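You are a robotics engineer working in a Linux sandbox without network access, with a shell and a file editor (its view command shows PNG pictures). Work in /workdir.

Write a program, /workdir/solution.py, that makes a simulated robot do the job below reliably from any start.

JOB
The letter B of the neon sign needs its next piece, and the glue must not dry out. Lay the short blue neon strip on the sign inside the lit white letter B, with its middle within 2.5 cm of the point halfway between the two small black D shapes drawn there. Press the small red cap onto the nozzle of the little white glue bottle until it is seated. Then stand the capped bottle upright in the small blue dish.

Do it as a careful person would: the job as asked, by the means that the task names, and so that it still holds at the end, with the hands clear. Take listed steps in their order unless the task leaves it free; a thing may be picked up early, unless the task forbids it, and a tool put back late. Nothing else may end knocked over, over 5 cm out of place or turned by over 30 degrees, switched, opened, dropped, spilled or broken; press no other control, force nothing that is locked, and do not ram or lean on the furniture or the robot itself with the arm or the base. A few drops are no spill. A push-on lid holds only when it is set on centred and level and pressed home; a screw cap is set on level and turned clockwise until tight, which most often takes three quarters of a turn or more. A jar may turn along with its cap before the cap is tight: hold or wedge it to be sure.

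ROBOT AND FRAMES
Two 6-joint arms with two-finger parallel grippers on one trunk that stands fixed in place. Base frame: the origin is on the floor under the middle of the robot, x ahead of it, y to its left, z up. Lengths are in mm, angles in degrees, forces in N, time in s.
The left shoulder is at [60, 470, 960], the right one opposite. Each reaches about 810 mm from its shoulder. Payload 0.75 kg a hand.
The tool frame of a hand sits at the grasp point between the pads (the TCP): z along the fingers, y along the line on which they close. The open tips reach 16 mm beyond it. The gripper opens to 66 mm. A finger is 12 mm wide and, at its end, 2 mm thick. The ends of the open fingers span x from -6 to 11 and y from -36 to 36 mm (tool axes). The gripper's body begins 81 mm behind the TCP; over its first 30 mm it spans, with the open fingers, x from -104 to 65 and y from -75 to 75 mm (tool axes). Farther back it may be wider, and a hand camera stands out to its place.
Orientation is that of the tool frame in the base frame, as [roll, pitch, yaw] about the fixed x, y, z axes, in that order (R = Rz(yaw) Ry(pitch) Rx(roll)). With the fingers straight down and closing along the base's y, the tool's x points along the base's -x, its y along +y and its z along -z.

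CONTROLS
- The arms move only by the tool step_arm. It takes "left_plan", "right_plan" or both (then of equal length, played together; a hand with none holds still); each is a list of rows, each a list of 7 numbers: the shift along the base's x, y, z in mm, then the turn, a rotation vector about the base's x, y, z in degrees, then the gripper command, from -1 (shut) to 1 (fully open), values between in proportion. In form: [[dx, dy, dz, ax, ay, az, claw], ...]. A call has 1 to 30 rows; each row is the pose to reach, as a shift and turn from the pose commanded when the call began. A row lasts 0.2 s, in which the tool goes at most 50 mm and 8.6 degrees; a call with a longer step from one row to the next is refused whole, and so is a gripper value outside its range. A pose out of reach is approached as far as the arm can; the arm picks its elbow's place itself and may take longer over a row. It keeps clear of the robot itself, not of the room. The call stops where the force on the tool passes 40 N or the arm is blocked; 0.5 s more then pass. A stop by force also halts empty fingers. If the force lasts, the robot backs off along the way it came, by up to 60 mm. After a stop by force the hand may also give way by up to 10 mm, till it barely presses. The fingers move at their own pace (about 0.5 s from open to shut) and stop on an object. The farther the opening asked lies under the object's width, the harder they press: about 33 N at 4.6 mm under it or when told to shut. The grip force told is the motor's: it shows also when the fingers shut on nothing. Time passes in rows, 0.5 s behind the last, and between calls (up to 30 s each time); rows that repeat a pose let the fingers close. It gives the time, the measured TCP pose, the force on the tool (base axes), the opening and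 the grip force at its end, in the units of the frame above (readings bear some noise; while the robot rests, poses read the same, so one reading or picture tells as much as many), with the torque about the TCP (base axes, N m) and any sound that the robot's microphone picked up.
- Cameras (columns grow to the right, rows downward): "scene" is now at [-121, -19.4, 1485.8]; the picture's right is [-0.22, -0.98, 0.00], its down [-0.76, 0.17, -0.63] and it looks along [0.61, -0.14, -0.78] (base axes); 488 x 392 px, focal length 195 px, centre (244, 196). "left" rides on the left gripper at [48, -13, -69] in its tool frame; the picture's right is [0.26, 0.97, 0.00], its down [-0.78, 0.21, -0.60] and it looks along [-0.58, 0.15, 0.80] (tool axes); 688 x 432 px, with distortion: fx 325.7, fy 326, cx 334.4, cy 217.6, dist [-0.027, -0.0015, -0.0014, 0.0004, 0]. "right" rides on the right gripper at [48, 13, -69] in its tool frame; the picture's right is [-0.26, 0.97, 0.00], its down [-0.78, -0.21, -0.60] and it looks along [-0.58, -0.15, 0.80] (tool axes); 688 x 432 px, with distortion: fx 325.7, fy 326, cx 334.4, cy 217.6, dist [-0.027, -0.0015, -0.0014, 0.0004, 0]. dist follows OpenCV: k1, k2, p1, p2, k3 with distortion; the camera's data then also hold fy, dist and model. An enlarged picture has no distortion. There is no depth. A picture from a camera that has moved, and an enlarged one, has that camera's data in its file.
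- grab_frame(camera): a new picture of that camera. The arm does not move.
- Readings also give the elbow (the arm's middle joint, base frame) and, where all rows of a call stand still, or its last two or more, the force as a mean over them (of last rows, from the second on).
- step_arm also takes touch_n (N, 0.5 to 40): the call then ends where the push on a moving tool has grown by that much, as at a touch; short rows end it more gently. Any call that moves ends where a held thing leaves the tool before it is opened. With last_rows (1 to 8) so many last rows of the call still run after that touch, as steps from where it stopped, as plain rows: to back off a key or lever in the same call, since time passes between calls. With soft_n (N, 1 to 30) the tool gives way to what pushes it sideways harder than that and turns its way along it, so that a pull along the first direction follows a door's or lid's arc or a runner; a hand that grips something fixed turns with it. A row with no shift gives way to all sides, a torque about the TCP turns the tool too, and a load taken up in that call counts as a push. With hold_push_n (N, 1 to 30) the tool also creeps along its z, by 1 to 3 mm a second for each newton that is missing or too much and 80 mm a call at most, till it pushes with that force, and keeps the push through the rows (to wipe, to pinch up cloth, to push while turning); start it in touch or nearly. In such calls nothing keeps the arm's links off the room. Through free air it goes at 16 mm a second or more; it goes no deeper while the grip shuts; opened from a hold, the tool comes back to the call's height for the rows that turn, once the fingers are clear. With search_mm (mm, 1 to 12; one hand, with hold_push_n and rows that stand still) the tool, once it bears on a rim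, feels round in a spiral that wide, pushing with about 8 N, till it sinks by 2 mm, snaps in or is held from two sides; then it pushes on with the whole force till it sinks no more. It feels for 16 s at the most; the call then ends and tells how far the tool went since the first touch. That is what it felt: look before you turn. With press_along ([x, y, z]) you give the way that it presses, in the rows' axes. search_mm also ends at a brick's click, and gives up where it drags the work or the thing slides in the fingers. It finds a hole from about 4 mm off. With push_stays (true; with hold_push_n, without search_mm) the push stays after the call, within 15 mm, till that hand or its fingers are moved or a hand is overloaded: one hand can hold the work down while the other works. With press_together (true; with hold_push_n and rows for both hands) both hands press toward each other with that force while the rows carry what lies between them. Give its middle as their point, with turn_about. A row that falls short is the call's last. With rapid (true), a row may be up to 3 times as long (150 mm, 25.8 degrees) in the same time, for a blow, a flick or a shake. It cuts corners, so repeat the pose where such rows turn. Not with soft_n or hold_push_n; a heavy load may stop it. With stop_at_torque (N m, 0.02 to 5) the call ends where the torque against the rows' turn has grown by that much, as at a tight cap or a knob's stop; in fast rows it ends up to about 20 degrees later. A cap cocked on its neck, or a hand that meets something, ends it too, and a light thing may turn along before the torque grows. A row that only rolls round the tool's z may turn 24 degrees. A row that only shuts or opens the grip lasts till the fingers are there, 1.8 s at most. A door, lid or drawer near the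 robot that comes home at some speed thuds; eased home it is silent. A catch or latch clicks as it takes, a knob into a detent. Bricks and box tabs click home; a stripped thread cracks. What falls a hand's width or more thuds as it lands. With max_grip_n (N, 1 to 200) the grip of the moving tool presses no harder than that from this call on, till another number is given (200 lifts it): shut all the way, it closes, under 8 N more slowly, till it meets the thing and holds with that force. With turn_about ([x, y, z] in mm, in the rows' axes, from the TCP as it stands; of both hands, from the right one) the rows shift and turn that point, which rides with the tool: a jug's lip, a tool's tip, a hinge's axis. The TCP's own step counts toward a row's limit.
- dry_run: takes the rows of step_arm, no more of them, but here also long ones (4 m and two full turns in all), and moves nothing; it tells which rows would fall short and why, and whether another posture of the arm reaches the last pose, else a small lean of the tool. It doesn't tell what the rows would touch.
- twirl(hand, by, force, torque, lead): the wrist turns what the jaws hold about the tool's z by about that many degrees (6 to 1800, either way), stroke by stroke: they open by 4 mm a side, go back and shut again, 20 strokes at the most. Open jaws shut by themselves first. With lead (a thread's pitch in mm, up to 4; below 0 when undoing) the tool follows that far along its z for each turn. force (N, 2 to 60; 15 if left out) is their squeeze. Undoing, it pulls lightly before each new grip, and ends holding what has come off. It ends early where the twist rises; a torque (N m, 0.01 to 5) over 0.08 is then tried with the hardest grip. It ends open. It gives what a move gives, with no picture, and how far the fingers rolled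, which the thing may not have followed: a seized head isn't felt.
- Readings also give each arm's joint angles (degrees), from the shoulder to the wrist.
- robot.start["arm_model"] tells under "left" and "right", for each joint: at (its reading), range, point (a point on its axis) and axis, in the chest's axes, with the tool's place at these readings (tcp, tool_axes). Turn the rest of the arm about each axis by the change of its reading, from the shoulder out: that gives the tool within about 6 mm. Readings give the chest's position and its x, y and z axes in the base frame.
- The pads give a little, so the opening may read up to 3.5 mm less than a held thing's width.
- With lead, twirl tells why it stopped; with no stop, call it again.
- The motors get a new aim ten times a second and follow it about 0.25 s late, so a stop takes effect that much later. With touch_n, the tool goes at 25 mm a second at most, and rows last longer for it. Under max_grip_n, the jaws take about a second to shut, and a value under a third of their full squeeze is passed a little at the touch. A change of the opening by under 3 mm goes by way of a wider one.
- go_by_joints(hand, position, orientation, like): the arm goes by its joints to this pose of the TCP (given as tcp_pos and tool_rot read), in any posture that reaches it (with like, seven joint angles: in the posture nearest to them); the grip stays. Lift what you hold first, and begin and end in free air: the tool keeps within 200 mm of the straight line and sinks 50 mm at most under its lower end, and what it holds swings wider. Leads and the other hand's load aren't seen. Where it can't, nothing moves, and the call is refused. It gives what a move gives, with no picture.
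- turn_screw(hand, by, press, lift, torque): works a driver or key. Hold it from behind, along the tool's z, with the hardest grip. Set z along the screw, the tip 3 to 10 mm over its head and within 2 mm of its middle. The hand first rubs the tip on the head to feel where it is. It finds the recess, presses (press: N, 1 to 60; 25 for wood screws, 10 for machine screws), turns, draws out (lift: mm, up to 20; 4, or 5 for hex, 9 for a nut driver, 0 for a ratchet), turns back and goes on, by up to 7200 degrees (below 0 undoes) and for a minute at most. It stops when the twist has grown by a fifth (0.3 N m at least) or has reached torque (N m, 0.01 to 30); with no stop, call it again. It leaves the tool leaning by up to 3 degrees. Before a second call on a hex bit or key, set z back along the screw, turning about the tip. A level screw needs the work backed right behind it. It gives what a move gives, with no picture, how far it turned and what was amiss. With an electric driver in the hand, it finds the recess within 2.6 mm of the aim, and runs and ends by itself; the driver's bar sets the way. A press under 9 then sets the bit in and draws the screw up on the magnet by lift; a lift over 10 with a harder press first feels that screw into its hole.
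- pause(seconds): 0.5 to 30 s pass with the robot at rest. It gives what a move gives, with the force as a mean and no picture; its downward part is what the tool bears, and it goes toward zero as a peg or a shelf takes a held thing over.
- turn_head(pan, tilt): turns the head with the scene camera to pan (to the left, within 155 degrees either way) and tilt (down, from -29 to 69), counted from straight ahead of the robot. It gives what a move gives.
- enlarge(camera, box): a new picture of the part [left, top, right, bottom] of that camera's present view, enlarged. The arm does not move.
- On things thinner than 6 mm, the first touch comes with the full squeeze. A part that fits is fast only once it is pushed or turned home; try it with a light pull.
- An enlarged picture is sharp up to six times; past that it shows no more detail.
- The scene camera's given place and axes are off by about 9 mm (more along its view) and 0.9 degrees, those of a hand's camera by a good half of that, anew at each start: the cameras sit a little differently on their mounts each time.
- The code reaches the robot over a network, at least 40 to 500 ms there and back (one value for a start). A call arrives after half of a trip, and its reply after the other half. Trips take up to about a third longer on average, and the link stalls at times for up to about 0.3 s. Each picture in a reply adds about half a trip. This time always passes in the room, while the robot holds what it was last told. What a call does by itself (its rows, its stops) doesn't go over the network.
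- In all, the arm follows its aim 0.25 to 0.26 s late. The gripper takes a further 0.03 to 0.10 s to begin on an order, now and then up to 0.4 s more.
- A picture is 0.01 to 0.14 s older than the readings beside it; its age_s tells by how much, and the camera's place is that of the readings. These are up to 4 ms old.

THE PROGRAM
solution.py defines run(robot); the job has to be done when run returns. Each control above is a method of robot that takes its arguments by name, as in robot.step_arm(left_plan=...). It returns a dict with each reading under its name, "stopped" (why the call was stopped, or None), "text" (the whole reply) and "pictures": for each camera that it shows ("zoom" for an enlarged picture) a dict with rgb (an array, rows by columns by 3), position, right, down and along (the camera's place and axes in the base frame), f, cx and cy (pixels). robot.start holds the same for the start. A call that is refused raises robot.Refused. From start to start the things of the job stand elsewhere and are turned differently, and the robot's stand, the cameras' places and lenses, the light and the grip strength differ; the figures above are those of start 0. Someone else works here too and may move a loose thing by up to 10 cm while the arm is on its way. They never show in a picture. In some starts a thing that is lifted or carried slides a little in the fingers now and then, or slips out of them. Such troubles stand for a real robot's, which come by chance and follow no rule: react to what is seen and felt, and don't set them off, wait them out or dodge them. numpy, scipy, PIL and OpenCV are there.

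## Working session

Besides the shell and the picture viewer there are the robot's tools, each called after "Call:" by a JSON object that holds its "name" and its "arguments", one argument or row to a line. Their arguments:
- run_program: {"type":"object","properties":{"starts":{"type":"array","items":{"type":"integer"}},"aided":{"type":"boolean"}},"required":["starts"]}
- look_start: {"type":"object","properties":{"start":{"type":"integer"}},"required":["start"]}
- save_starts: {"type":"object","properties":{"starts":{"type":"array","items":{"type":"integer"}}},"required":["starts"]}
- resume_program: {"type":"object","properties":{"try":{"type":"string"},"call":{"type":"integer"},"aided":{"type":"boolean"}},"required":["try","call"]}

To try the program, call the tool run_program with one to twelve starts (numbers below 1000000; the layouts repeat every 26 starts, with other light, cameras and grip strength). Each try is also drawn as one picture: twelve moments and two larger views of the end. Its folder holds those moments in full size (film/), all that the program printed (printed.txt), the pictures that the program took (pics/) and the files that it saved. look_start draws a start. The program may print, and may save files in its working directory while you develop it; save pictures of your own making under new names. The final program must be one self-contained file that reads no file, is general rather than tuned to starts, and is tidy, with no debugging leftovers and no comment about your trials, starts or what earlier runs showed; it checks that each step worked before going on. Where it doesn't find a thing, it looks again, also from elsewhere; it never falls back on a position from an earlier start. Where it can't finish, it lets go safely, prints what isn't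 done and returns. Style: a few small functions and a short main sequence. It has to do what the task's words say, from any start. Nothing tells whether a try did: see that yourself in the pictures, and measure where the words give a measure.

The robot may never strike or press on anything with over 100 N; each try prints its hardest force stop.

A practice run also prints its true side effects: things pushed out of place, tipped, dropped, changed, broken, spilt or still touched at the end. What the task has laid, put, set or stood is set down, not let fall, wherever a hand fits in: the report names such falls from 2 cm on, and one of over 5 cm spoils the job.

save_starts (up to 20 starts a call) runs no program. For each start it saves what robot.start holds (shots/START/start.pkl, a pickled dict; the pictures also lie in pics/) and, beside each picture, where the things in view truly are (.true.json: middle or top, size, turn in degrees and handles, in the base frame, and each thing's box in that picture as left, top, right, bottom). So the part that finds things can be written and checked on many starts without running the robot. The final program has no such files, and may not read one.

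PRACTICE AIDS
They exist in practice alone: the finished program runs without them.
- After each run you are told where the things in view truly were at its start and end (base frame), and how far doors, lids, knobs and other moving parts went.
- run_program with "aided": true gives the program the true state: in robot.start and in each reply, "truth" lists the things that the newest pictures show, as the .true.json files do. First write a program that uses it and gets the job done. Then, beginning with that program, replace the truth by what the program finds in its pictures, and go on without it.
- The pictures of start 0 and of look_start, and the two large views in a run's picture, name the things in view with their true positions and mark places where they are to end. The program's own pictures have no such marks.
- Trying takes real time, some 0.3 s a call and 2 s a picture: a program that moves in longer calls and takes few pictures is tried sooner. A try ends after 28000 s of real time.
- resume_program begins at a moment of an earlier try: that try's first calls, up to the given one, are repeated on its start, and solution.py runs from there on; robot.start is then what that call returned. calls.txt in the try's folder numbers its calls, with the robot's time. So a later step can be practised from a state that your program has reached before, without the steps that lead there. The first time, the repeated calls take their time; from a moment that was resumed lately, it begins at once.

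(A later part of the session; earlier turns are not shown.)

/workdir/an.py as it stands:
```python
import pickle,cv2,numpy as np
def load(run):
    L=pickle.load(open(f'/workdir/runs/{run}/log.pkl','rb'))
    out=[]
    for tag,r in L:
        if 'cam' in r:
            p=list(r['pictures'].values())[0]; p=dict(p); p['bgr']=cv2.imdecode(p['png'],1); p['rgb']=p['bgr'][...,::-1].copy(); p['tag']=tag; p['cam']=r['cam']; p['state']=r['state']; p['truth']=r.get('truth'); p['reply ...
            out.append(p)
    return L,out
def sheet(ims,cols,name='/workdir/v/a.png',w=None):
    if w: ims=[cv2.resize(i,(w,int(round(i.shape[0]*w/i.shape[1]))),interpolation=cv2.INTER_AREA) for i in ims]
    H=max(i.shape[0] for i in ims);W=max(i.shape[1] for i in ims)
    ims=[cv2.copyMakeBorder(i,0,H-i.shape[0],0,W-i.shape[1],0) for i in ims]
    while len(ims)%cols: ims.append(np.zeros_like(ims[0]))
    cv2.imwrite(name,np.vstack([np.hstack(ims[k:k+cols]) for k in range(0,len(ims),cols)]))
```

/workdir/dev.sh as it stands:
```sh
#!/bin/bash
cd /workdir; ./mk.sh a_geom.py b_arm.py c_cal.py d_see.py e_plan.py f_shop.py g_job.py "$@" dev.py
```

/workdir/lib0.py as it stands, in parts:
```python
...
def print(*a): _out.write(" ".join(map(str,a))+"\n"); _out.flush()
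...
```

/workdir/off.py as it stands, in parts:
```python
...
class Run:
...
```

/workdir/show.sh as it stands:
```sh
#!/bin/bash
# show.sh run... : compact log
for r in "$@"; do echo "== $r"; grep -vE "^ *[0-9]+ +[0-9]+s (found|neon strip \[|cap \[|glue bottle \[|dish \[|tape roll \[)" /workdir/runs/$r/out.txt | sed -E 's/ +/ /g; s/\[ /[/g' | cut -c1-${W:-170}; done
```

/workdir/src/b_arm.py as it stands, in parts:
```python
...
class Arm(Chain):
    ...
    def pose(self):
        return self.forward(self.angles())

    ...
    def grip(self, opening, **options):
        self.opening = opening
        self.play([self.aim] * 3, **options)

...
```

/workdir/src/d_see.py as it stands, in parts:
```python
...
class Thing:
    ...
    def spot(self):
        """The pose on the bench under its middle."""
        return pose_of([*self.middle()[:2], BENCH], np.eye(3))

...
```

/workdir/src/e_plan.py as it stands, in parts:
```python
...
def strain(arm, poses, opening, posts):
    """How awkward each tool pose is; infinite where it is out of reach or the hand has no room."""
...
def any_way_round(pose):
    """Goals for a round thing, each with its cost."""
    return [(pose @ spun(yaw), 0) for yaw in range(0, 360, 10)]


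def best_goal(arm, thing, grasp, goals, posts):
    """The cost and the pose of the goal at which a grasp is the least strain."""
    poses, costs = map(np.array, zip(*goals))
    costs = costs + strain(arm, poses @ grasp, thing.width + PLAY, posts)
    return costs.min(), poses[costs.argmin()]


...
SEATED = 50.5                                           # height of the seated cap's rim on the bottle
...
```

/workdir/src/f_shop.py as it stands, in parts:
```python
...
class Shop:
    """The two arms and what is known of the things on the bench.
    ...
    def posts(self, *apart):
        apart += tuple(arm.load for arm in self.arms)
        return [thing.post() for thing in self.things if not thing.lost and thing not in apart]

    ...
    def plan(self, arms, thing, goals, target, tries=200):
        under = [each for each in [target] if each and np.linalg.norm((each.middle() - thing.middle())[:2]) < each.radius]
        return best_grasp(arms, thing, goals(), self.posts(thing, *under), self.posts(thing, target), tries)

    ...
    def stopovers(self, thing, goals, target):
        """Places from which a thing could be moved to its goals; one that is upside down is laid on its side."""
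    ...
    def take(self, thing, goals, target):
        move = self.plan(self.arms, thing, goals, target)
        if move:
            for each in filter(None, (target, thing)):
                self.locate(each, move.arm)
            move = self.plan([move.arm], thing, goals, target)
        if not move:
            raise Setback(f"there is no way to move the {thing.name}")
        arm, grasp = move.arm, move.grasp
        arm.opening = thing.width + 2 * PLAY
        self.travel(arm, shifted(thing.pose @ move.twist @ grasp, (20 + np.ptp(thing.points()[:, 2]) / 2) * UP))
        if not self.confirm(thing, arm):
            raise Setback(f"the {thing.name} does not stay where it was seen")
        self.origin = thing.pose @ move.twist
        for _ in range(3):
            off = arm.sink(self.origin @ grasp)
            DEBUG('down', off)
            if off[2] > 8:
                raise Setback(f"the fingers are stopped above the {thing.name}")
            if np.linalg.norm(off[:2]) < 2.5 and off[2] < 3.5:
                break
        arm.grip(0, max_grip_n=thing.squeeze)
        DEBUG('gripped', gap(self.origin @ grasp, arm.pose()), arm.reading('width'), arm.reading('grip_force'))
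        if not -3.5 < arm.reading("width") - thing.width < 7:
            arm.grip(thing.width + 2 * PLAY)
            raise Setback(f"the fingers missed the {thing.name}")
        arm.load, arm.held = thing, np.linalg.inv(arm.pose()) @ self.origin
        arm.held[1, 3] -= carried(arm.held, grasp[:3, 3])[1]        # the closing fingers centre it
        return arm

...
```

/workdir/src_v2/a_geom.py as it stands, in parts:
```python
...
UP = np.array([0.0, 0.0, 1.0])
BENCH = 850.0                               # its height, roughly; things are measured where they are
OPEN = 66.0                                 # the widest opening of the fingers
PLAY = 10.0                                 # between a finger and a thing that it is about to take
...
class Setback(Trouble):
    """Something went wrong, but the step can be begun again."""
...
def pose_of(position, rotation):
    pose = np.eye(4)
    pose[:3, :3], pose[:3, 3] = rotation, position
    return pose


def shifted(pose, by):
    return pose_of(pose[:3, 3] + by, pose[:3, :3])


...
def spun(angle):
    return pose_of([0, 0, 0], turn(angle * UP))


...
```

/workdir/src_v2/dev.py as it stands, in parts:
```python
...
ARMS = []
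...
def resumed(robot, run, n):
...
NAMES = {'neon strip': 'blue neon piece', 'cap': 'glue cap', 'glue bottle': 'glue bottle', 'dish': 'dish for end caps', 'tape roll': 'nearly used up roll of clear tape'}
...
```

```bash
cd /workdir && for s in 52 58 59 60 61 62; do ./show.sh 022_start$s | grep -A3 "INJECT" | grep -E "INJECT|measure|SETBACK"; done; ./show.sh 022_start55 022_start63 | sed -n '/INJECT/,/RESULT/p' | grep -vE " press "
```

```text
INJECT drop cap [382.42 -63.23 935.09]
 66 142s SETBACK the cap slipped out of the fingers
 80 173s measure cap right [382.87 -61.37 849.13] shift [-0.53 -0.06 0.57 0. 0. -22.44] [0.87 0.89] vs true [-1.1 -4.4 -0.6] tilt 0/0
INJECT drop cap [380.59 -63.12 921.56]
 68 142s SETBACK the cap slipped out of the fingers
 82 171s measure cap right [380.61 -64.53 849.49] shift [0.15 -0.52 0.03 0. 0. -73.64] [0.87 0.89] vs true [-1.4 -4.5 -0.2] tilt 0/0
INJECT drop cap [389.98 -0.6 952.67]
 69 166s SETBACK the cap slipped out of the fingers
 82 194s measure cap right [389.22 0.73 850.18] shift [0.29 0.3 -0.49 0. 0. -85.07] [0.84 0.9 ] vs true [6.2 1.7 0.5] tilt 0/0
INJECT drop cap [445.3 108.77 954.16]
 70 145s SETBACK the cap slipped out of the fingers
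 84 171s measure cap left [445.18 108.83 848.6 ] shift [4.4 -7.91 -12.15 -53.88 -87.81 51.87] [0.88 0.87] vs true [6.2 -1.2 -1.1] tilt 0/0
INJECT drop cap [383.65 -109.17 880.12]
 63 141s SETBACK the cap slipped out of the fingers
 77 169s measure cap right [383.99 -107.75 849.36] shift [-0.27 0.13 -0.1 0. 0. -25.97] [0.86 0.89] vs true [1. -0.7 -0.3] tilt 0/0
INJECT drop cap [386.21 -13.63 896.07]
 66 147s SETBACK the cap slipped out of the fingers
 81 174s measure cap left [385.93 -14.24 848.69] shift [-0.04 0.83 0.53 0. 0. 3.27] [0.9 0.87] vs true [5.9 -4.2 -1. ] tilt 0/0
INJECT drop cap [330.65 -8.15 896.02]
 SOUND 64 heard thud
 65 153s SETBACK the cap slipped out of the fingers
157 335s TROUBLE the cap cannot be found
RESULT strip [65. 83. 3.] tilt 0 cap [-20. -118. 24.] bottle [-11. -92. 36.]
INJECT drop cap [415.55 125.05 955.43]
 71 163s SETBACK the cap slipped out of the fingers
 86 194s measure cap left [437.53 22.9 865.46] shift [-0.95 1.87 1.11 -0. -0. 1.61] [0.88 0.82] vs true [-3.7 1.2 1.2] tilt 98/98
 86 194s move cap left cost 13.29 pitch 8.0 8.0 slack 42.17 42.43 [48. 46. 54. 3. 72. 156.] [54. 46. 54. -2. 88. -17.]
 94 213s measure cap left [437.41 23.63 865.58] shift [-0.12 0.73 0.12 0. 0. 0.13] [0.87 0.81] vs true [-3.8 1.9 1.3] tilt 98/98
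 94 213s move cap left cost 13.25 pitch 8.0 8.0 slack 42.79 42.43 [48. 46. 55. 3. 72. 157.] [54. 46. 54. -2. 88. -17.]
 FORCE 97 [23.1, -26.0, 0.8]
 98 224s confirm cap shift [-0.04 -0.13 0.06] 0.84 1.0 vs true [-3.9 1.8 1.4] tilt 98/98
102 231s down [1.57 1.95 1.06]
 FORCE 104 [22.4, -24.7, -0.3]
107 239s down [-0.08 0.04 0.56]
108 245s gripped [4.25 -0.04 0.82 -0.69 -0.5 0.31] 25.7 17.5
109 247s SETBACK the cap slipped out of the fingers
126 287s measure cap left [430.02 34.61 865.25] shift [-1.67 1.55 -0.31 0. 0. -5. ] [0.85 0.8 ] vs true [-3.7 2.6 1. ] tilt 98/98
126 287s move cap left cost 12.47 pitch 4.0 4.0 slack 36.41 55.71 [48. 47. 51. 3. 79. 129.] [54. 42. 61. -1. 81. -14.]
134 306s measure cap left [430.25 34.13 865.44] shift [0.23 -0.48 0.18 -0. -0. -0.29] [0.87 0.81] vs true [-3.4 2.1 1.2] tilt 98/98
134 306s move cap left cost 12.52 pitch 4.0 4.0 slack 35.79 55.71 [48. 48. 51. 3. 79. 129.] [54. 42. 61. -1. 81. -14.]
138 317s confirm cap shift [-0.16 -0.08 -0.05] 0.83 0.99 vs true [-3.4 2. 1.1] tilt 98/98
144 327s down [1.16 0.19 -2.87]
145 334s gripped [4.72 1.33 -2.67 -0.86 -1.2 0.8 ] 26.7 17.4
146 335s SETBACK the fingers missed the cap
146 335s move cap left cost 12.51 pitch 4.0 4.0 slack 35.76 55.7 [48. 48. 51. 3. 79. 129.] [54. 42. 61. -1. 81. -15.]
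154 357s measure cap left [432.02 34.65 865.75] shift [1.93 0.6 0.36 -0. 0. 6.14] [0.84 0.8 ] vs true [-4.2 1.8 1.5] tilt 98/98
154 357s move cap left cost 12.56 pitch 8.0 8.0 slack 46.93 42.23 [47. 45. 57. 6. 73. 133.] [54. 46. 54. -2. 88. -15.]
 FORCE 157 [23.2, -25.3, 0.3]
158 367s confirm cap shift [0.09 -0.14 -0.16] 0.83 1.0 vs true [-4.1 1.6 1.3] tilt 98/98
162 374s down [0.97 3.34 -2.53]
166 381s down [-0.23 0.45 0.29]
167 387s gripped [2.11 0.3 -0.16 -0.69 -0.2 0.91] 25.7 17.8
168 389s SETBACK the cap slid in the fingers
169 389s in hand cap [-0.8 0.65 -14.87 -2.37 1.34 -0.19] [0.22 0.64 0.75] vs true [-5. 3.6 11. ] tilt 105/98 vs true [-5.8 4.1 -4.6] tilt 105/100
 FORCE 172 [22.7, -24.6, 0.8]
192 424s move cap right cost 7.6 pitch 36.99 62.0 slack 49.11 74.16 [53. 49. 58. 29. 45. 131.] [66. 45. 69. -74. 25. 87.]
192 424s move cap right cost 7.6 pitch 36.99 62.0 slack 49.11 74.16 [53. 49. 58. 29. 45. 131.] [66. 45. 69. -74. 25. 87.]
199 443s measure glue bottle right [416.39 131.73 850.48] shift [0.41 -0.2 -0.72 0. 0. 5.31] [0.47 0.49] vs true [-3.6 1.7 0.5] tilt 0/0
204 455s measure cap right [388.05 106.7 860.19] shift [-7.77 0.87 -0.19 -0. -0. 1.8 ] [0.78 0.89] vs true [-3.3 1.6 -0.4] tilt 98/99
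204 455s move cap right cost 7.93 pitch 36.99 62.0 slack 50.64 66.65 [54. 49. 58. 30. 46. 129.] [68. 47. 65. -73. 30. 87.]
209 471s confirm cap shift [-0.15 -0.57 0.14] 0.82 0.99 vs true [-3.6 1. -0.2] tilt 98/99
215 482s down [1.75 2.33 -0.93]
220 489s down [-0.04 1.92 -1.66]
221 492s gripped [-0.53 2.52 -1.76 0.58 -0.72 -0.13] 18.3 17.7
 FORCE 226 [20.1, 28.2, 2.6]
 FORCE 227 [19.4, 27.5, 2.4]
235 511s confirm glue bottle shift [-0. -0.01 -0.01] 0.13 1.01 vs true [-3.6 1.7 0.5] tilt 0/0
236 511s in hand cap [3.48 2.13 1.65 -0.63 0.53 -0.38] [0.48 0.62 0.56] vs true [-5.5 1.5 -1.8] tilt 2/1 vs true [-1.9 3.8 -0.2] tilt 2/1
256 544s measure cap right [414.22 131.29 905.13] shift [-1.38 0.64 -0.74 0. 0. 6.89] [0.89 0.9 ] vs true [-3.8 3.3 -0.6] tilt 0/0
256 544s cap miss [-2.17 -0.43 4.16] 
261 559s measure glue bottle left [413.66 130.22 856.04] shift [-0.56 -1.07 5.57 0. 0. -1.75] [0.67 0.68] vs true [-4.3 1.2 6. ] tilt 0/0
263 562s confirm glue bottle shift [-0.13 0.2 -0.15] 0.69 0.99 vs true [-4.5 1.4 5.9] tilt 0/0
 SOUND 273 heard snap
276 583s bottle miss [-20.08 -89.76 6.76]
276 583s move glue bottle left cost 0.01 pitch 0.0 0.0 slack 96.5 147.91 [44. 32. 77. -0. 72. -3.] [34. 22. 93. 0. 65. 4.]
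276 583s move glue bottle left cost 0.01 pitch 0.0 0.0 slack 96.5 147.91 [44. 32. 77. -0. 72. -3.] [34. 22. 93. 0. 65. 4.]
281 594s measure dish left [420.07 222.01 851.36] shift [-0.67 -0.11 2.23 0. 0. 0.24] [0.89 0.84] vs true [-3.9 2. 1.4] tilt None/0
286 607s measure glue bottle left [413. 131.04 850.63] shift [-0.53 0.61 -5.26 0. 0. 3.27] [0.63 0.6 ] vs true [-4. 2. 0.6] tilt 0/0
286 607s move glue bottle left cost 0.01 pitch 0.0 0.0 slack 98.58 147.76 [44. 32. 77. -0. 71. -0.] [35. 22. 93. 0. 65. 4.]
289 612s confirm glue bottle shift [0.01 0.06 -0.09] 0.74 1.0 vs true [-4. 2.1 0.5] tilt 0/0
293 620s down [-1.48 0.33 -3.59]
294 622s gripped [-1.87 -0.07 -3.49 0.07 0.64 0.15] 29.8 16.5
300 630s confirm dish shift [-0.13 0.06 0.03] 0.61 1.0 vs true [-4.1 2.1 1.4] tilt None/0
301 630s in hand glue bottle [1.44 0.38 -1.88 -0.88 -1.61 0.01] [0.62 0.65 0.63 0.59 0.44 0.27] vs true [-4.3 1.8 0.6] tilt 0/1 vs true [-4. 2.7 -1.3] tilt 0/2
309 642s set [-0. -0.36 -1.02 0.12 -0.2 -0.3 ]
311 645s bottle miss [0.07 -0.31 0.98]
316 657s measure glue bottle left [418.73 221.26 854.42] shift [-1.33 -0.51 2.05 0. 0. 2.37] [0.64 0.53] vs true [-4.3 2.3 0.4] tilt 0/0
321 670s measure dish left [420.42 221.54 850.85] shift [0.48 -0.52 -0.54 0. 0. 0.12] [0.46 0.41] vs true [-3.6 1.5 0.8] tilt None/0
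321 670s bottle miss [-1.72 -0.03 3.57]
RESULT strip [60. 84. 3.] tilt 0 cap [0. 0. 27.] bottle [-1. -1. 40.]
```

```bash
cd /workdir && python3 - <<'E'
def sub(f,a,b,c=1):
    s=open('src/'+f).read(); assert s.count(a)>=1,(f,a); open('src/'+f,'w').write(s.replace(a,b) if c==0 else s.replace(a,b,c))
sub('f_shop.py','''            arm.grip(thing.width + 2 * PLAY)
            raise Setback(f"the fingers missed''','''            arm.grip(thing.width + 2 * PLAY)
            thing.lost = True
            raise Setback(f"the fingers missed''')
E
cat > src/x7.py <<'E'

# ---- dev: go on from a moment of an earlier run
import os
RUN, N = open('/workdir/resume.txt').read().split()
_si = Shop.__init__
def _sinit(self, robot):
    _si(self, robot)
    ARMS.clear()
    self.arms = resumed(robot, RUN, int(N))
    for a in self.arms: a.opening = OPEN
Shop.__init__ = _sinit
def lay_strip(shop):
    return True
E
echo "021_start55 154" > resume.txt; ./dev.sh x7.py; sed -n 150,158p runs/021_start55/calls.txt
```

```text
150 305.1 s enlarge
151 307.0 s step_arm
152 311.6 s step_arm
153 313.1 s step_arm
154 313.4 s enlarge
155 317.6 s step_arm
156 322.4 s step_arm
157 322.6 s enlarge
158 323.9 s step_arm
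```

Call:
{"name": "resume_program", "arguments": {
  "try": "021_start55",
  "call": 154,
  "aided": true
}}

```text
start 55: the program ran to its end; ended at 676 s after 170 calls; force stops 0; side effects: none; picture: runs/023_start55/film.png
truly, at the start (base frame, mm): blue neon piece middle [528.0, 30.0, 860.0], turned 0.0 degrees; neon sign middle [528.0, -376.0, 857.0], turned -90.0 degrees; glue bottle middle [350.0, 107.0, 890.0], turned -41.0 degrees; dish for end caps top [361.0, 199.0, 854.0], turned -85.0 degrees; glue cap middle [330.0, -10.0, 866.0], turned -90.0 degrees; nearly used up roll of clear tape middle [522.0, 128.0, 873.0], turned -90.0 degrees; yellow bottle top middle [526.0, 148.0, 855.0], turned -90.0 degrees; short jack lead middle [529.0, 216.0, 852.0]; iron cord middle [567.0, 190.0, 888.0]; silicone end cap middle [300.0, -343.0, 857.0], turned -120.0 degrees; power jack with screw terminals middle [562.0, 221.0, 856.0], turned 160.0 degrees; tube of solder wire middle [450.0, 420.0, 857.0], turned -4.0 degrees; yellow and black pliers middle [572.0, -121.0, 859.0], turned -67.0 degrees; orange side pliers middle [605.0, 272.0, 855.0], turned 11.0 degrees; moving handle of the yellow and black pliers middle [587.0, -108.0, 859.0], turned to -0.0 degrees (shut 0.0, open 32.0); moving handle of the orange side pliers middle [593.0, 292.0, 855.0], turned to 0.0 degrees (shut 0.0, open 32.0)
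truly, at the end (base frame, mm): blue neon piece middle [464.0, -63.0, 860.0], turned -26.0 degrees; neon sign middle [528.0, -376.0, 857.0], turned -90.0 degrees; glue bottle middle [350.0, 107.0, 890.0], turned -41.0 degrees; dish for end caps top [361.0, 199.0, 854.0], turned -85.0 degrees; silicone end cap middle [300.0, -343.0, 857.0], turned -120.0 degrees; neon flex end middle [311.0, -476.0, 865.0]; tube of solder wire middle [450.0, 420.0, 857.0], turned -4.0 degrees; segment middle [483.0, -344.0, 860.0], turned to 0.0 degrees (shut -60.0, open 60.0); longer bendable neon piece middle [484.0, -332.0, 860.0], turned -96.0 degrees; segment middle [482.0, -354.0, 860.0], turned to 0.0 degrees (shut -60.0, open 60.0); segment middle [481.0, -364.0, 860.0], turned to 0.0 degrees (shut -60.0, open 60.0); grinding wheel middle [323.0, 595.0, 915.0], turned to 0.0 degrees (shut 0.0, open 360.0); glue cap middle [385.0, 79.0, 866.0], turned -26.0 degrees; short jack lead middle [529.0, 216.0, 852.0]; white pen cup top [518.0, 538.0, 854.0], turned -90.0 degrees; nearly used up roll of clear tape middle [522.0, 128.0, 873.0], turned -90.0 degrees
truly, parts that move: moving handle of the yellow and black pliers turns from 0 (shut) to 32 (open) degrees: -0 at the start, -0 to -0 on the way, 0 at the end; moving handle of the orange side pliers turns from 0 (shut) to 32 (open) degrees: 0 at the start, 0 to 0 on the way, 0 at the end; grinding wheel turns from 0 (shut) to 360 (open) degrees: 0 at the start, 0 to 0 on the way, 0 at the end; soldering station switch turns from -12 (shut) to 12 (open) degrees: 12 at the start, 12 to 12 on the way, 12 at the end; temperature dial turns from 0 (shut) to 270 (open) degrees: 180 at the start, 180 to 180 on the way, 180 at the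 end; moving handle of the black side pliers turns from 0 (shut) to 32 (open) degrees: 0 at the start, 0 to 0 on the way, 0 at the end; moving handle of the long nose pliers turns from 0 (shut) to 32 (open) degrees: 0 at the start, 0 to 0 on the way, 0 at the end; segment turns from -60 (shut) to 60 (open) degrees: 0 at the start, 0 to 0 on the way, 0 at the end
Not done: cap bottle: the cap cannot be found
Not done: stand bottle: the cap cannot be found
```

```bash
cd /workdir && W=260 ./show.sh 023_start55 | head -40; grep -E "s cap \[" runs/023_start55/out.txt | head -30
```

```text
== 023_start55
 [-0.05 -1. 0. -58.31]
 [0. 0. 1. 854. ]
 [0. 0. 0. 1. ]]
169 669s TROUBLE the cap cannot be found
RESULT strip [1. -10. 3.] tilt 0 cap [35. -28. -24.] bottle [-11. -92. 36.]
 43  396s cap [385.5  81.5] [384.39  80.24 855.79] 1.0 0.36 6
 43  396s cap [385.5  81.5] [384.14  80.23 881.37] -1.0 0.3 6
 43  396s cap [ 288.24 -169.64] [ 286.42 -177.06  849.75] 1.0 0.17 4
 43  396s cap [ 246.46 -178.81] [ 238.97 -185.33  857.89] -0.14 0.02 4
 85  502s cap [386.01  83.6 ] [385.06  80.3  854.63] 1.0 0.37 6
 85  502s cap [386.01  83.6 ] [385.12  80.85 880.57] -1.0 0.23 6
 85  502s cap [ 250.5 -178. ] [ 248.8  -170.85  850.86] 1.0 0.07 3
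127  586s cap [386.13  82.08] [384.77  80.18 856.28] 1.0 0.37 6
127  586s cap [386.13  82.08] [384.58  80.28 881.28] -1.0 0.32 6
127  586s cap [ 287.31 -170.17] [ 290.06 -174.54  844.71] 1.0 0.08 6
127  586s cap [ 287.31 -170.17] [ 277.75 -185.57  859.82] -0.14 0.05 6
127  586s cap [ 287.31 -170.17] [ 294.17 -164.93  858.66] -0.14 0.03 6
127  586s cap [ 246. -232.] [ 244.36 -238.    857.05] 1.0 0.08 3
127  586s cap [ 292.65 -161.2 ] [ 290.36 -174.5   843.97] 1.0 0.07 6
127  586s cap [ 292.65 -161.2 ] [ 278.3  -185.66  859.86] -0.14 0.05 6
127  586s cap [ 292.65 -161.2 ] [ 293.28 -166.92  858.92] -0.14 0.03 6
127  586s cap [ 260.02 -199.35] [ 267.9  -200.2   845.02] 1.0 0.06 6
169  669s cap [386.4  81.8] [384.35  79.79 856.75] 1.0 0.36 6
169  669s cap [386.4  81.8] [384.64  80.22 881.04] -1.0 0.32 6
169  669s cap [ 292.95 -161.35] [ 289.73 -172.9   846.26] 1.0 0.17 6
169  669s cap [ 292.95 -161.35] [ 278.21 -185.75  859.89] -0.14 0.07 6
169  669s cap [ 292.95 -161.35] [ 293.58 -165.74  859.04] -0.14 0.06 6
```

```bash
cd /workdir && python3 - <<'E'
s=open('src/x7.py').read()
s=s.replace("    for a in self.arms: a.opening = OPEN\n","    for a in self.arms: a.opening = OPEN\n    self.cap.pose = pose_of([400, 0, BENCH], np.eye(3))\n")
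open('src/x7.py','w').write(s)
E
./dev.sh x7.py
```

```text
(no output)
```

Call:
{"name": "resume_program", "arguments": {
  "try": "021_start55",
  "call": 154,
  "aided": true
}}

```text
start 55: the program ran to its end; ended at 426 s after 44 calls; force stops 0; side effects: none; picture: runs/024_start55/film.png
truly, at the start (base frame, mm): blue neon piece middle [528.0, 30.0, 860.0], turned 0.0 degrees; neon sign middle [528.0, -376.0, 857.0], turned -90.0 degrees; glue bottle middle [350.0, 107.0, 890.0], turned -41.0 degrees; dish for end caps top [361.0, 199.0, 854.0], turned -85.0 degrees; glue cap middle [330.0, -10.0, 866.0], turned -90.0 degrees; nearly used up roll of clear tape middle [522.0, 128.0, 873.0], turned -90.0 degrees; yellow bottle top middle [526.0, 148.0, 855.0], turned -90.0 degrees; short jack lead middle [529.0, 216.0, 852.0]; iron cord middle [567.0, 190.0, 888.0]; silicone end cap middle [300.0, -343.0, 857.0], turned -120.0 degrees; power jack with screw terminals middle [562.0, 221.0, 856.0], turned 160.0 degrees; tube of solder wire middle [450.0, 420.0, 857.0], turned -4.0 degrees; yellow and black pliers middle [572.0, -121.0, 859.0], turned -67.0 degrees; orange side pliers middle [605.0, 272.0, 855.0], turned 11.0 degrees; moving handle of the yellow and black pliers middle [587.0, -108.0, 859.0], turned to -0.0 degrees (shut 0.0, open 32.0); moving handle of the orange side pliers middle [593.0, 292.0, 855.0], turned to 0.0 degrees (shut 0.0, open 32.0)
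truly, at the end (base frame, mm): blue neon piece middle [464.0, -63.0, 860.0], turned -26.0 degrees; neon sign middle [528.0, -376.0, 857.0], turned -90.0 degrees; glue bottle middle [350.0, 107.0, 890.0], turned -41.0 degrees; dish for end caps top [361.0, 199.0, 854.0], turned -85.0 degrees; silicone end cap middle [300.0, -343.0, 857.0], turned -120.0 degrees; neon flex end middle [311.0, -476.0, 865.0]; tube of solder wire middle [450.0, 420.0, 857.0], turned -4.0 degrees; segment middle [483.0, -344.0, 860.0], turned to 0.0 degrees (shut -60.0, open 60.0); longer bendable neon piece middle [484.0, -332.0, 860.0], turned -96.0 degrees; segment middle [482.0, -354.0, 860.0], turned to 0.0 degrees (shut -60.0, open 60.0); segment middle [481.0, -364.0, 860.0], turned to 0.0 degrees (shut -60.0, open 60.0); grinding wheel middle [323.0, 595.0, 915.0], turned to 0.0 degrees (shut 0.0, open 360.0); glue cap middle [385.0, 79.0, 866.0], turned -26.0 degrees; short jack lead middle [529.0, 216.0, 852.0]; white pen cup top [518.0, 538.0, 854.0], turned -90.0 degrees; nearly used up roll of clear tape middle [522.0, 128.0, 873.0], turned -90.0 degrees
truly, parts that move: moving handle of the yellow and black pliers turns from 0 (shut) to 32 (open) degrees: -0 at the start, -0 to -0 on the way, 0 at the end; moving handle of the orange side pliers turns from 0 (shut) to 32 (open) degrees: 0 at the start, 0 to 0 on the way, 0 at the end; segment turns from -60 (shut) to 60 (open) degrees: 0 at the start, 0 to 0 on the way, 0 at the end; segment turns from -60 (shut) to 60 (open) degrees: 0 at the start, 0 to 0 on the way, 0 at the end; segment turns from -60 (shut) to 60 (open) degrees: 0 at the start, 0 to 0 on the way, 0 at the end; grinding wheel turns from 0 (shut) to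 360 (open) degrees: 0 at the start, 0 to 0 on the way, 0 at the end; segment turns from -60 (shut) to 60 (open) degrees: 0 at the start, 0 to 0 on the way, 0 at the end; soldering station switch turns from -12 (shut) to 12 (open) degrees: 12 at the start, 12 to 12 on the way, 12 at the end
Not done: cap bottle: there is no way to move the cap
Not done: stand bottle: there is no way to move the cap
```

```bash
cd /workdir && W=200 ./show.sh 024_start55 | grep -v " press " | head -70
```

```text
== 024_start55
 [-0.05 -1. 0. -58.46]
 [0. 0. 1. 854. ]
 [0. 0. 0. 1. ]]
 43 396s SETBACK there is no way to move the cap
 43 396s SETBACK there is no way to move the cap
 43 396s SETBACK there is no way to move the cap
 43 396s SETBACK there is no way to move the cap
 43 396s SETBACK there is no way to move the cap
 43 396s SETBACK there is no way to move the cap
 43 396s SETBACK there is no way to move the cap
 43 396s SETBACK there is no way to move the cap
 43 396s SETBACK there is no way to move the cap
 43 396s SETBACK there is no way to move the cap
RESULT strip [1. -10. 3.] tilt 0 cap [35. -28. -24.] bottle [-11. -92. 36.]
```

```bash
cd /workdir && ls runs | tail -4 && cat src/x7.py resume.txt && grep -E "found|s cap \[" runs/024_start55/out.txt | cut -c1-330 | head -12 && diff -r src_v2 src | head -120
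```

```text
022_start62
022_start63
023_start55
024_start55

# ---- dev: go on from a moment of an earlier run
import os
RUN, N = open('/workdir/resume.txt').read().split()
_si = Shop.__init__
def _sinit(self, robot):
    _si(self, robot)
    ARMS.clear()
    self.arms = resumed(robot, RUN, int(N))
    for a in self.arms: a.opening = OPEN
    self.cap.pose = pose_of([400, 0, BENCH], np.eye(3))
Shop.__init__ = _sinit
def lay_strip(shop):
    return True
021_start55 154
 43  396s cap [385.5   82.25] [384.85  80.29 855.55] 1.0 0.37 6
 43  396s cap [385.5   82.25] [384.19  80.35 880.83] -1.0 0.54 6
 43  396s cap [ 289.65 -164.8 ] [ 294.51 -165.41  860.96] -0.14 0.02 5
 43  396s cap [ 247.06 -176.14] [ 256.48 -162.04  853.26] -0.14 0.09 4
 43  396s found [('neon strip', array([467.95, -60.83, 854.69])), ('cap', array([384.19,  80.35, 880.83])), ('glue bottle', array([350.65, 108.23, 847.88])), ('dish', array([360.63, 200.2 , 847.91])), ('tape roll', array([522.97, 130.38, 845.75]))] [[ -1.     0.05   0.   462.81]
diff -r src_v2/b_arm.py src/b_arm.py
98c98
<             self.load, thing.pose, thing.lost = None, pose_of([*thing.middle()[:2], BENCH], np.eye(3)), True
---
>             self.load, self.opening, thing.pose, thing.lost = None, OPEN, thing.spot(), True
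diff -r src_v2/d_see.py src/d_see.py
115a116,119
>     def spot(self):
>         """The pose on the bench under its middle."""
>         return pose_of([*self.middle()[:2], BENCH], np.eye(3))
> 
118a123,125
>     def lies(self):
>         return abs(self.pose[2, 2]) <= 0.8
> 
121c128
<         radius, height = (self.radius, self.height) if self.stands() else (self.height / 2 + 5, 2 * self.radius)
---
>         radius, height = (self.height / 2 + 5, 2 * self.radius) if self.lies() else (self.radius, self.height)
diff -r src_v2/e_plan.py src/e_plan.py
40a41,43
>     droop = np.arccos(np.minimum(1 - slack / arm.length, 1))[:, None]       # of the forearm, against the reach
>     beneath = np.cos(droop) * np.cross(across, unit(reach)) - np.sin(droop) * unit(reach)
>     bend, sideways = (np.sum(way * poses[:, :3, 2], 1) for way in (beneath, across))        # of the wrist
43,44c46,47
<             + 4 * np.sum(across * poses[:, :3, 2], 1) ** 2 + 2 * (1 - np.sum(across * poses[:, :3, 1], 1)))
<     return np.where((slack > 12) & (room > 3) & (finger_room > 0), cost, np.inf)
---
>             + 4 * sideways ** 2 + 2 * (1 - np.sum(across * poses[:, :3, 1], 1)))
>     return np.where((slack > 12) & (room > 3) & (finger_room > 0) & (bend + 0.35 * np.abs(sideways) > 0.25), cost, np.inf)
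60,62c63,66
<     if thing.stands():
<         return [(twist, grasp(pitch), 0) for twist in range(0, 360, 10) for pitch in range(0, 46, 3)]
<     return [(twist, grasp(sign * pitch), 0) for twist in (0, 180) for sign in (-1, 1) for pitch in range(42, 115, 4)]
---
>     if thing.lies():
>         return [(twist, grasp(sign * pitch), 0) for twist in (0, 180) for sign in (-1, 1) for pitch in range(42, 115, 4)]
>     pitches = range(0, 46, 3) if thing.stands() else range(129, 145, 3)
>     return [(twist, grasp(pitch), 0) for twist in range(0, 360, 10) for pitch in pitches]
141c145,146
<                   least=0.38, width=19, squeeze=22, grasps=cap_grasps, rests=[np.eye(4), *on_its_side(16, 7.5, 98)]),
---
>                   least=0.38, width=19, squeeze=22, grasps=cap_grasps,
>                   rests=[np.eye(4), *on_its_side(16, 7.5, 98), pose_of(32.6 * UP, turn([0, 180, 0]))]),
diff -r src_v2/f_shop.py src/f_shop.py
81c81
<                 self.measure(thing, self.arm_for(thing))
---
>                 self.measure(thing, self.arm_for(thing), [thing.spot() @ spun(yaw) @ rest for rest in thing.rests for yaw in (0, 90)])
85,86c85,86
<     def measure(self, thing, arm):
<         """Look closely at a thing from two sides; it is lost if it is not there."""
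---
>     def measure(self, thing, arm, guesses=()):
>         """Look closely at a thing from two sides; it is lost if it is not about where it is thought or guessed to be."""
91c91
<         pose = thing.fit(views, thing.pose)
---
>         pose = max((thing.fit(views, guess) for guess in (thing.pose, *guesses)), key=lambda pose: thing.likeness(views, pose).sum())
143c143
<         """Places from which a thing could be moved to its goals."""
---
>         """Places from which a thing could be moved to its goals; one that is upside down is laid on its side."""
145c145
<         for place, cost in self.places(thing, present):
---
>         for place, cost in self.places(thing, present if present[2, 2] > -0.8 else thing.spot() @ thing.rests[1]):
185a186
>             thing.lost = True
diff -r src_v2/g_job.py src/g_job.py
103c103
<         places = shop.places(bottle, pose_of([*bottle.middle()[:2], BENCH], np.eye(3)))
---
>         places = shop.places(bottle, bottle.spot())
Only in src: x6.py
Only in src: x7.py
```

```bash
cd /workdir && cat > /tmp/t1.py <<'E'
import sys; sys.path.insert(0,'/workdir')
from off import *
R=Run('024_start55')
shop=Shop(types.SimpleNamespace(start=R.log[0][2]))
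for t,p in zip(shop.things,([467.95, -60.83, 854.69],[384.19,  80.35, 850],[350.65, 108.23, 849],[360.63, 200.2 , 849],[522.97, 130.38, 849])):
    t.pose=pose_of(p,np.eye(3)); t.lost=False
cap,bottle=shop.cap,shop.bottle
cap.pose=cap.spot()@cap.rests[3]
homes=[np.array(p,float) for p in ([330,-10,0],[350,107,0],[361,199,0])]
shop.spots=[(a + b) / 2 for a, b in itertools.combinations_with_replacement(homes, 2)]
goals=lambda: any_way_round(shifted(bottle.pose,SEATED*UP))
for c in ([384,80],[380,20],[400,-20]):
    cap.pose=pose_of([*c,850],np.eye(3))@cap.rests[3]
    t=time.time(); S=shop.stopovers(cap,goals,bottle); print(c,time.time()-t,len(S),sum(np.isfinite(c) for _,c in S))
    grasps=[(spun(t),g,c) for t,g,c in cap.grasps(cap)]
    picks=np.array([cap.pose@t@g for t,g,_ in grasps])
    for arm in shop.arms:
        cc=strain(arm,picks,39,shop.posts(cap)).reshape(36,-1)
        print(arm.side,'pick',np.isfinite(cc).sum(0),cc.min(0))
        print('  place any',[best_goal(arm,cap,g,[(p,0) for p,_ in S],shop.posts(cap))[0].round(1) for _,g,_ in grasps[:6]],' usable',[best_goal(arm,cap,g,S,shop.posts(cap))[0].round(1) for _,g,_ in grasps[:6]])
    print(shop.plan(shop.arms,cap,lambda:S,None) is not None)
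E
time python3 /tmp/t1.py
```

```text
[384, 80] 1.4341168403625488 36 11
left pick [0 3 3 3 5 6] [  inf 11.3   9.53  8.08  7.13  5.6 ]
  place any [np.float64(1.3), np.float64(1.3), np.float64(1.5), np.float64(2.7), np.float64(5.4), np.float64(inf)]  usable [np.float64(19.4), np.float64(20.5), np.float64(20.9), np.float64(22.2), np.float64(25.0), np.float64(inf)]
right pick [0 7 8 8 8 7] [ inf 7.09 5.23 5.03 4.84 4.67]
  place any [np.float64(0.4), np.float64(0.5), np.float64(0.6), np.float64(1.7), np.float64(4.3), np.float64(inf)]  usable [np.float64(14.7), np.float64(15.0), np.float64(15.4), np.float64(16.9), np.float64(19.9), np.float64(inf)]
True
[380, 20] 1.445655107498169 36 14
left pick [ 0  6  6  7 15 17] [ inf 6.82 4.86 4.58 4.3  4.03]
  place any [np.float64(1.3), np.float64(1.3), np.float64(1.5), np.float64(2.7), np.float64(5.4), np.float64(inf)]  usable [np.float64(16.9), np.float64(18.9), np.float64(20.8), np.float64(22.1), np.float64(24.9), np.float64(inf)]
right pick [ 0 12 14 17 17 17] [ inf 6.96 4.97 4.77 4.66 4.44]
  place any [np.float64(0.4), np.float64(0.5), np.float64(0.6), np.float64(1.7), np.float64(5.3), np.float64(inf)]  usable [np.float64(14.2), np.float64(14.6), np.float64(15.0), np.float64(16.4), np.float64(19.4), np.float64(inf)]
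True
[400, -20] 1.732701301574707 36 17
left pick [ 0  9 10 11 12 12] [ inf 7.19 5.3  4.86 4.73 4.54]
  place any [np.float64(1.0), np.float64(1.3), np.float64(1.5), np.float64(2.7), np.float64(5.4), np.float64(inf)]  usable [np.float64(13.7), np.float64(13.8), np.float64(14.0), np.float64(15.3), np.float64(18.0), np.float64(inf)]
right pick [ 0 14 15 18 19 19] [ inf 6.89 4.94 4.66 4.4  4.17]
  place any [np.float64(0.4), np.float64(0.5), np.float64(0.6), np.float64(1.7), np.float64(5.1), np.float64(inf)]  usable [np.float64(11.5), np.float64(11.8), np.float64(12.2), np.float64(13.6), np.float64(16.4), np.float64(inf)]
True
real	0m7.421s
user	0m6.267s
sys	0m0.241s
```

```bash
cd /workdir && cat >> src/x7.py <<'E'
_la = look_around
def look_around(shop):
    _la(shop)
    D = pickle.load(open(f'/workdir/runs/{RUN}/log.pkl', 'rb'))
    S = {t['name']: t for _, _, r in D['log'][::-1] for t in r.get('truth', [])}
    homes = [np.array(S[NAMES[n]].get('centre') or S[NAMES[n]]['top']) * [1, 1, 0] for n in ('cap', 'glue bottle', 'dish')]
    shop.spots = [(a + b) / 2 for a, b in itertools.combinations_with_replacement(homes, 2)]
    return True
E
./dev.sh x7.py
```

```text
(no output)
```

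Call:
{"name": "resume_program", "arguments": {
  "try": "021_start55",
  "call": 154,
  "aided": true
}}

```text
start 55: the program ran to its end; ended at 734 s after 214 calls; force stops 0; side effects: none; picture: runs/025_start55/film.png
truly, at the start (base frame, mm): blue neon piece middle [528.0, 30.0, 860.0], turned 0.0 degrees; neon sign middle [528.0, -376.0, 857.0], turned -90.0 degrees; glue bottle middle [350.0, 107.0, 890.0], turned -41.0 degrees; dish for end caps top [361.0, 199.0, 854.0], turned -85.0 degrees; glue cap middle [330.0, -10.0, 866.0], turned -90.0 degrees; nearly used up roll of clear tape middle [522.0, 128.0, 873.0], turned -90.0 degrees; yellow bottle top middle [526.0, 148.0, 855.0], turned -90.0 degrees; short jack lead middle [529.0, 216.0, 852.0]; iron cord middle [567.0, 190.0, 888.0]; silicone end cap middle [300.0, -343.0, 857.0], turned -120.0 degrees; power jack with screw terminals middle [562.0, 221.0, 856.0], turned 160.0 degrees; tube of solder wire middle [450.0, 420.0, 857.0], turned -4.0 degrees; yellow and black pliers middle [572.0, -121.0, 859.0], turned -67.0 degrees; orange side pliers middle [605.0, 272.0, 855.0], turned 11.0 degrees; moving handle of the yellow and black pliers middle [587.0, -108.0, 859.0], turned to -0.0 degrees (shut 0.0, open 32.0); moving handle of the orange side pliers middle [593.0, 292.0, 855.0], turned to 0.0 degrees (shut 0.0, open 32.0)
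truly, at the end (base frame, mm): blue neon piece middle [464.0, -63.0, 860.0], turned -26.0 degrees; neon sign middle [528.0, -376.0, 857.0], turned -90.0 degrees; glue bottle middle [362.0, 198.0, 894.0], turned -28.0 degrees; dish for end caps top [362.0, 199.0, 854.0], turned -85.0 degrees; glue cap middle [362.0, 198.0, 921.0], turned 152.0 degrees; silicone end cap middle [300.0, -343.0, 857.0], turned -120.0 degrees; neon flex end middle [311.0, -476.0, 865.0]; tube of solder wire middle [450.0, 420.0, 857.0], turned -4.0 degrees; segment middle [483.0, -344.0, 860.0], turned to 0.0 degrees (shut -60.0, open 60.0); segment middle [482.0, -354.0, 860.0], turned to 0.0 degrees (shut -60.0, open 60.0); longer bendable neon piece middle [484.0, -332.0, 860.0], turned -96.0 degrees; grinding wheel middle [323.0, 595.0, 915.0], turned to 0.0 degrees (shut 0.0, open 360.0); segment middle [481.0, -364.0, 860.0], turned to 0.0 degrees (shut -60.0, open 60.0); short jack lead middle [529.0, 216.0, 852.0]; nearly used up roll of clear tape middle [522.0, 128.0, 873.0], turned -90.0 degrees; iron cord middle [567.0, 190.0, 888.0]
truly, parts that move: moving handle of the yellow and black pliers turns from 0 (shut) to 32 (open) degrees: -0 at the start, -0 to -0 on the way, 0 at the end; moving handle of the orange side pliers turns from 0 (shut) to 32 (open) degrees: 0 at the start, 0 to 0 on the way, 0 at the end; segment turns from -60 (shut) to 60 (open) degrees: 0 at the start, 0 to 0 on the way, 0 at the end; segment turns from -60 (shut) to 60 (open) degrees: 0 at the start, 0 to 0 on the way, 0 at the end; segment turns from -60 (shut) to 60 (open) degrees: 0 at the start, 0 to 0 on the way, 0 at the end; grinding wheel turns from 0 (shut) to 360 (open) degrees: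 0 at the start, 0 to 0 on the way, 0 at the end; segment turns from -60 (shut) to 60 (open) degrees: 0 at the start, 0 to 0 on the way, 0 at the end; soldering station switch turns from -12 (shut) to 12 (open) degrees: 12 at the start, 12 to 12 on the way, 12 at the end
```

```bash
cd /workdir && W=200 ./show.sh 025_start55 | grep -v " press " | head -70
```

```text
== 025_start55
 [-0.06 -1. 0. -58.56]
 [0. 0. 1. 854. ]
 [0. 0. 0. 1. ]]
 43 396s move cap right cost 20.95 pitch 45.0 37.0 slack 90.8 49.99 [51. 40. 75. 46. 35. 112.] [45. 48. 58. 36. 85. -112.]
 49 434s measure cap right [384.87 80.55 880.84] shift [0.24 0.17 -0.08 0. 0. 0.47] [0.83 0.88] vs true [-0.1 1.5 -1.5] tilt 180/180
 49 434s move cap right cost 20.96 pitch 45.0 37.0 slack 89.79 49.99 [51. 40. 74. 46. 36. 112.] [45. 48. 58. 36. 85. -112.]
 54 449s confirm cap shift [0.07 -0.66 0.03] 0.7 0.87 vs true [-0.1 0.9 -1.4] tilt 180/180
 58 456s down [-0.87 0.73 0.09]
 59 458s gripped [-1.05 1.03 0.7 0.31 0.13 -0.01] 18.2 21.9
 81 489s in hand cap [1.43 -2.24 0.11 0.68 -0.11 -0.48] [0.63 0.75 0.74] vs true [1.1 1.8 -0.5] tilt 98/98 vs true [2.6 -0.3 -0.4] tilt 98/98
 91 503s set [0.5 0.56 2.46 0.84 0.03 0. ]
 93 507s move cap right cost 6.85 pitch 35.56 62.0 slack 58.49 111.26 [72. 46. 62. -35. 81. -70.] [74. 39. 82. -84. 34. 104.]
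 99 522s measure glue bottle right [350.4 109.17 847.23] shift [-0.09 1.01 -1.25 0. 0. 3.62] [0.55 0.58] vs true [0.4 2.2 -2.8] tilt 0/0
104 534s measure cap right [342.58 -15.26 858.69] shift [-2.06 2.22 -1.47 -0. 0. 0.31] [0.87 0.87] vs true [0.6 1.8 -1.5] tilt 98/98
104 534s move cap right cost 7.63 pitch 35.56 62.0 slack 57.9 96.58 [72. 47. 62. -35. 81. -70.] [51. 41. 77. 79. 41. -102.]
107 542s confirm cap shift [-0.63 -0.97 0.37] 0.82 0.99 vs true [0. 1. -1.1] tilt 98/98
111 548s down [-0.24 0.59 -2.9 ]
112 550s gripped [-0.34 0.69 -2.9 -0.1 0.36 0. ] 18.2 22.4
126 570s confirm glue bottle shift [0.05 -0.87 0.48] 0.23 0.96 vs true [0.4 1.3 -2.3] tilt 0/0
127 570s in hand cap [0.8 0.17 0.34 -1.37 0.55 -1.59] [0.57 0.6 0.6 ] vs true [0.7 2.2 -2.9] tilt 3/1 vs true [1.6 2.7 -2.6] tilt 3/2
147 602s measure cap right [347.64 106.03 902.95] shift [-1.86 0.24 0.73 0. 0. 6.18] [0.84 0.86] vs true [0.6 2. -2.7] tilt 4/0
147 602s cap miss [-2.8 -2.26 4.75] 
152 616s measure glue bottle left [347.81 105.45 854.02] shift [0.18 -0.58 6.32 0. 0. -2.45] [0.74 0.74] vs true [-0.2 0.5 4. ] tilt 0/0
154 620s confirm glue bottle shift [-0.15 0.18 0.09] 0.75 1.0 vs true [-0.3 0.6 4.1] tilt 0/0
 SOUND 160 heard snap
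163 635s bottle miss [-93.32 21.07 6.12]
163 635s move glue bottle left cost 0.0 pitch 0.0 0.0 slack 122.17 180.72 [52. 27. 85. 0. 68. -2.] [42. 17. 102. 0. 61. 2.]
163 635s move glue bottle left cost 0.0 pitch 0.0 0.0 slack 122.17 180.72 [52. 27. 85. 0. 68. -2.] [42. 17. 102. 0. 61. 2.]
168 647s measure dish left [361.18 200.06 849.27] shift [0.41 -0.33 1.28 0. 0. 0.51] [0.84 0.82] vs true [0.2 1.1 -0.7] tilt None/0
173 660s measure glue bottle left [348.43 106.37 848.7 ] shift [0.76 0.74 -5.41 0. 0. 0.21] [0.73 0.74] vs true [0.4 1.4 -1.3] tilt 0/0
173 660s move glue bottle left cost 0.0 pitch 0.0 0.0 slack 123.66 179.84 [52. 27. 86. 0. 67. -2.] [42. 17. 102. 0. 61. 2.]
176 665s confirm glue bottle shift [-0.02 0. -0.22] 0.83 1.0 vs true [0.4 1.4 -1.5] tilt 0/0
180 673s down [-1.8 -1.85 -0.96]
184 680s down [0.37 2.06 -2.51]
185 682s gripped [-0.13 2.77 -3.31 0.11 0.13 0.18] 29.9 16.7
191 689s confirm dish shift [-0.22 -0.08 0.22] 0.59 1.0 vs true [-0. 1. -0.5] tilt None/0
192 689s in hand glue bottle [0. 0. 0. 0. 0. 0.] [0.68 0.67 0.62 0.63 0.45 0.27] vs true [1.2 1.5 0.4] tilt 1/1 vs true [1.2 1.5 0.4] tilt 1/1
199 700s set [1.3 -0.34 2.53 -0.29 -0.41 -0.27]
201 703s bottle miss [-0.63 -1.46 4.53]
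206 715s measure glue bottle left [362.38 198.92 852.15] shift [-0.09 -0.57 -1.88 0. 0. 3.38] [0.7 0.61] vs true [0.4 0.9 -1.8] tilt 0/0
212 729s measure dish left [361.71 199.81 847.94] shift [0.75 -0.18 -1.55 0. 0. 0. ] [0.41 0.47] vs true [-0.3 0.8 -2.1] tilt None/0
212 729s bottle miss [-0.95 -0.58 4.21]
RESULT strip [1. -10. 3.] tilt 0 cap [0. 0. 27.] bottle [0. -1. 40.]
```

```bash
cd /workdir && ls shots | tr '\n' ' '; ls shots/0 shots/0/pics; cat tplan.py | head -40; grep -h " set " runs/019*/out.txt runs/02*/out.txt | sed -E 's/.*set \[ *//; s/ +/ /g' | awk '{printf "%s ", $3}'
```

```text
0 1 10 11 12 13 14 15 16 17 18 19 2 20 21 22 23 24 25 3 4 5 6 7 8 9 shots/0:
pics
start.pkl

shots/0/pics:
000_left.json
000_left.png
000_left.true.json
000_right.json
000_right.png
000_right.true.json
000_scene.json
000_scene.png
000_scene.true.json
from off import *
import json,off
r=Run('012_start1'); arms=list(r.arms.values()); VERB[0]=0
L=[]
off.DEBUG=lambda *a:L.append(a)
for s in range(26):
    T={}
    for f in glob.glob(f'/workdir/shots/{s}/pics/*.true.json'):
        d=json.load(open(f)); d=d if isinstance(d,list) else d.get('things',d.get('truth',list(d.values())[0]))
        for t in d: T[t['name']]=t
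    g=lambda n:np.array((T[n].get('centre') or T[n].get('top'))[:2])
    strip,cap,bottle,dish,tape=TH=known_things(); c=g('glue cap')
    cap.pose=pose_of([*c,850],np.eye(3)); strip.pose=pose_of([*(c+[198,40]),854],np.eye(3)); tape.pose=pose_of([*(c+[192,138]),850],np.eye(3))
    bottle.pose=pose_of([*g('glue bottle'),850],np.eye(3)); dish.pose=pose_of([*g('dish for end caps'),850],np.eye(3))
    posts=lambda *x:[t.post() for t in TH if t not in x]
    out=f'{s:2d}'; t0=time.time()
    for th,gr,goals,tg in ((strip,strip_grasps(),any_way_round(pose_of([*(c+[133,-43]),854],np.eye(3))),None),(cap,cap_grasps(cap),any_way_round(shifted(bottle.pose,SEATED*UP)),bottle),(bottle,bottle_grasps(bottle),any_way_round(shifted(dish.pose,4*UP)),dish)):
        L.clear(); m=best_move(arms,th,gr,goals,posts(th),posts(th,tg))
        if m is None: out+=' | NONE'
        else: a=L[0]; out+=f' | {a[2][0]} c{a[4]:4.1f} t{a[6]:4d} p{a[8]:3.0f} s{a[10]:4.0f}{a[11]:4.0f} {a[12][3:].astype(int)}'; th.pose=m[3]
    print(out,round(time.time()-t0,1))
10.66 9.9 9.9 9.43 10.03 10.14 9.72 9.36 9.56 1.16 10.33 10.32 10.26 10.13 10.2 9.82 10.22 9.73 9.56 9.89 1.18 -0.2 4.14 1.67 2.89 0.02 1.19 0.23 1.91 1.16 2.15 -0.67 2.71 -0.22 1.55 -0.72 2.52 1.66 4.12 0.27 2.86 0.79 5.65 0.43 1.8 0.05 4.43 -0.2 0.99 0.06 2.04 2.57 2.45 9.77 3.25 3.72 -0.12 3.82 -0.86 -0.25 -0.5 -1.36 0.73 0.44 1.06 -1.02 2.46 2.53 
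```

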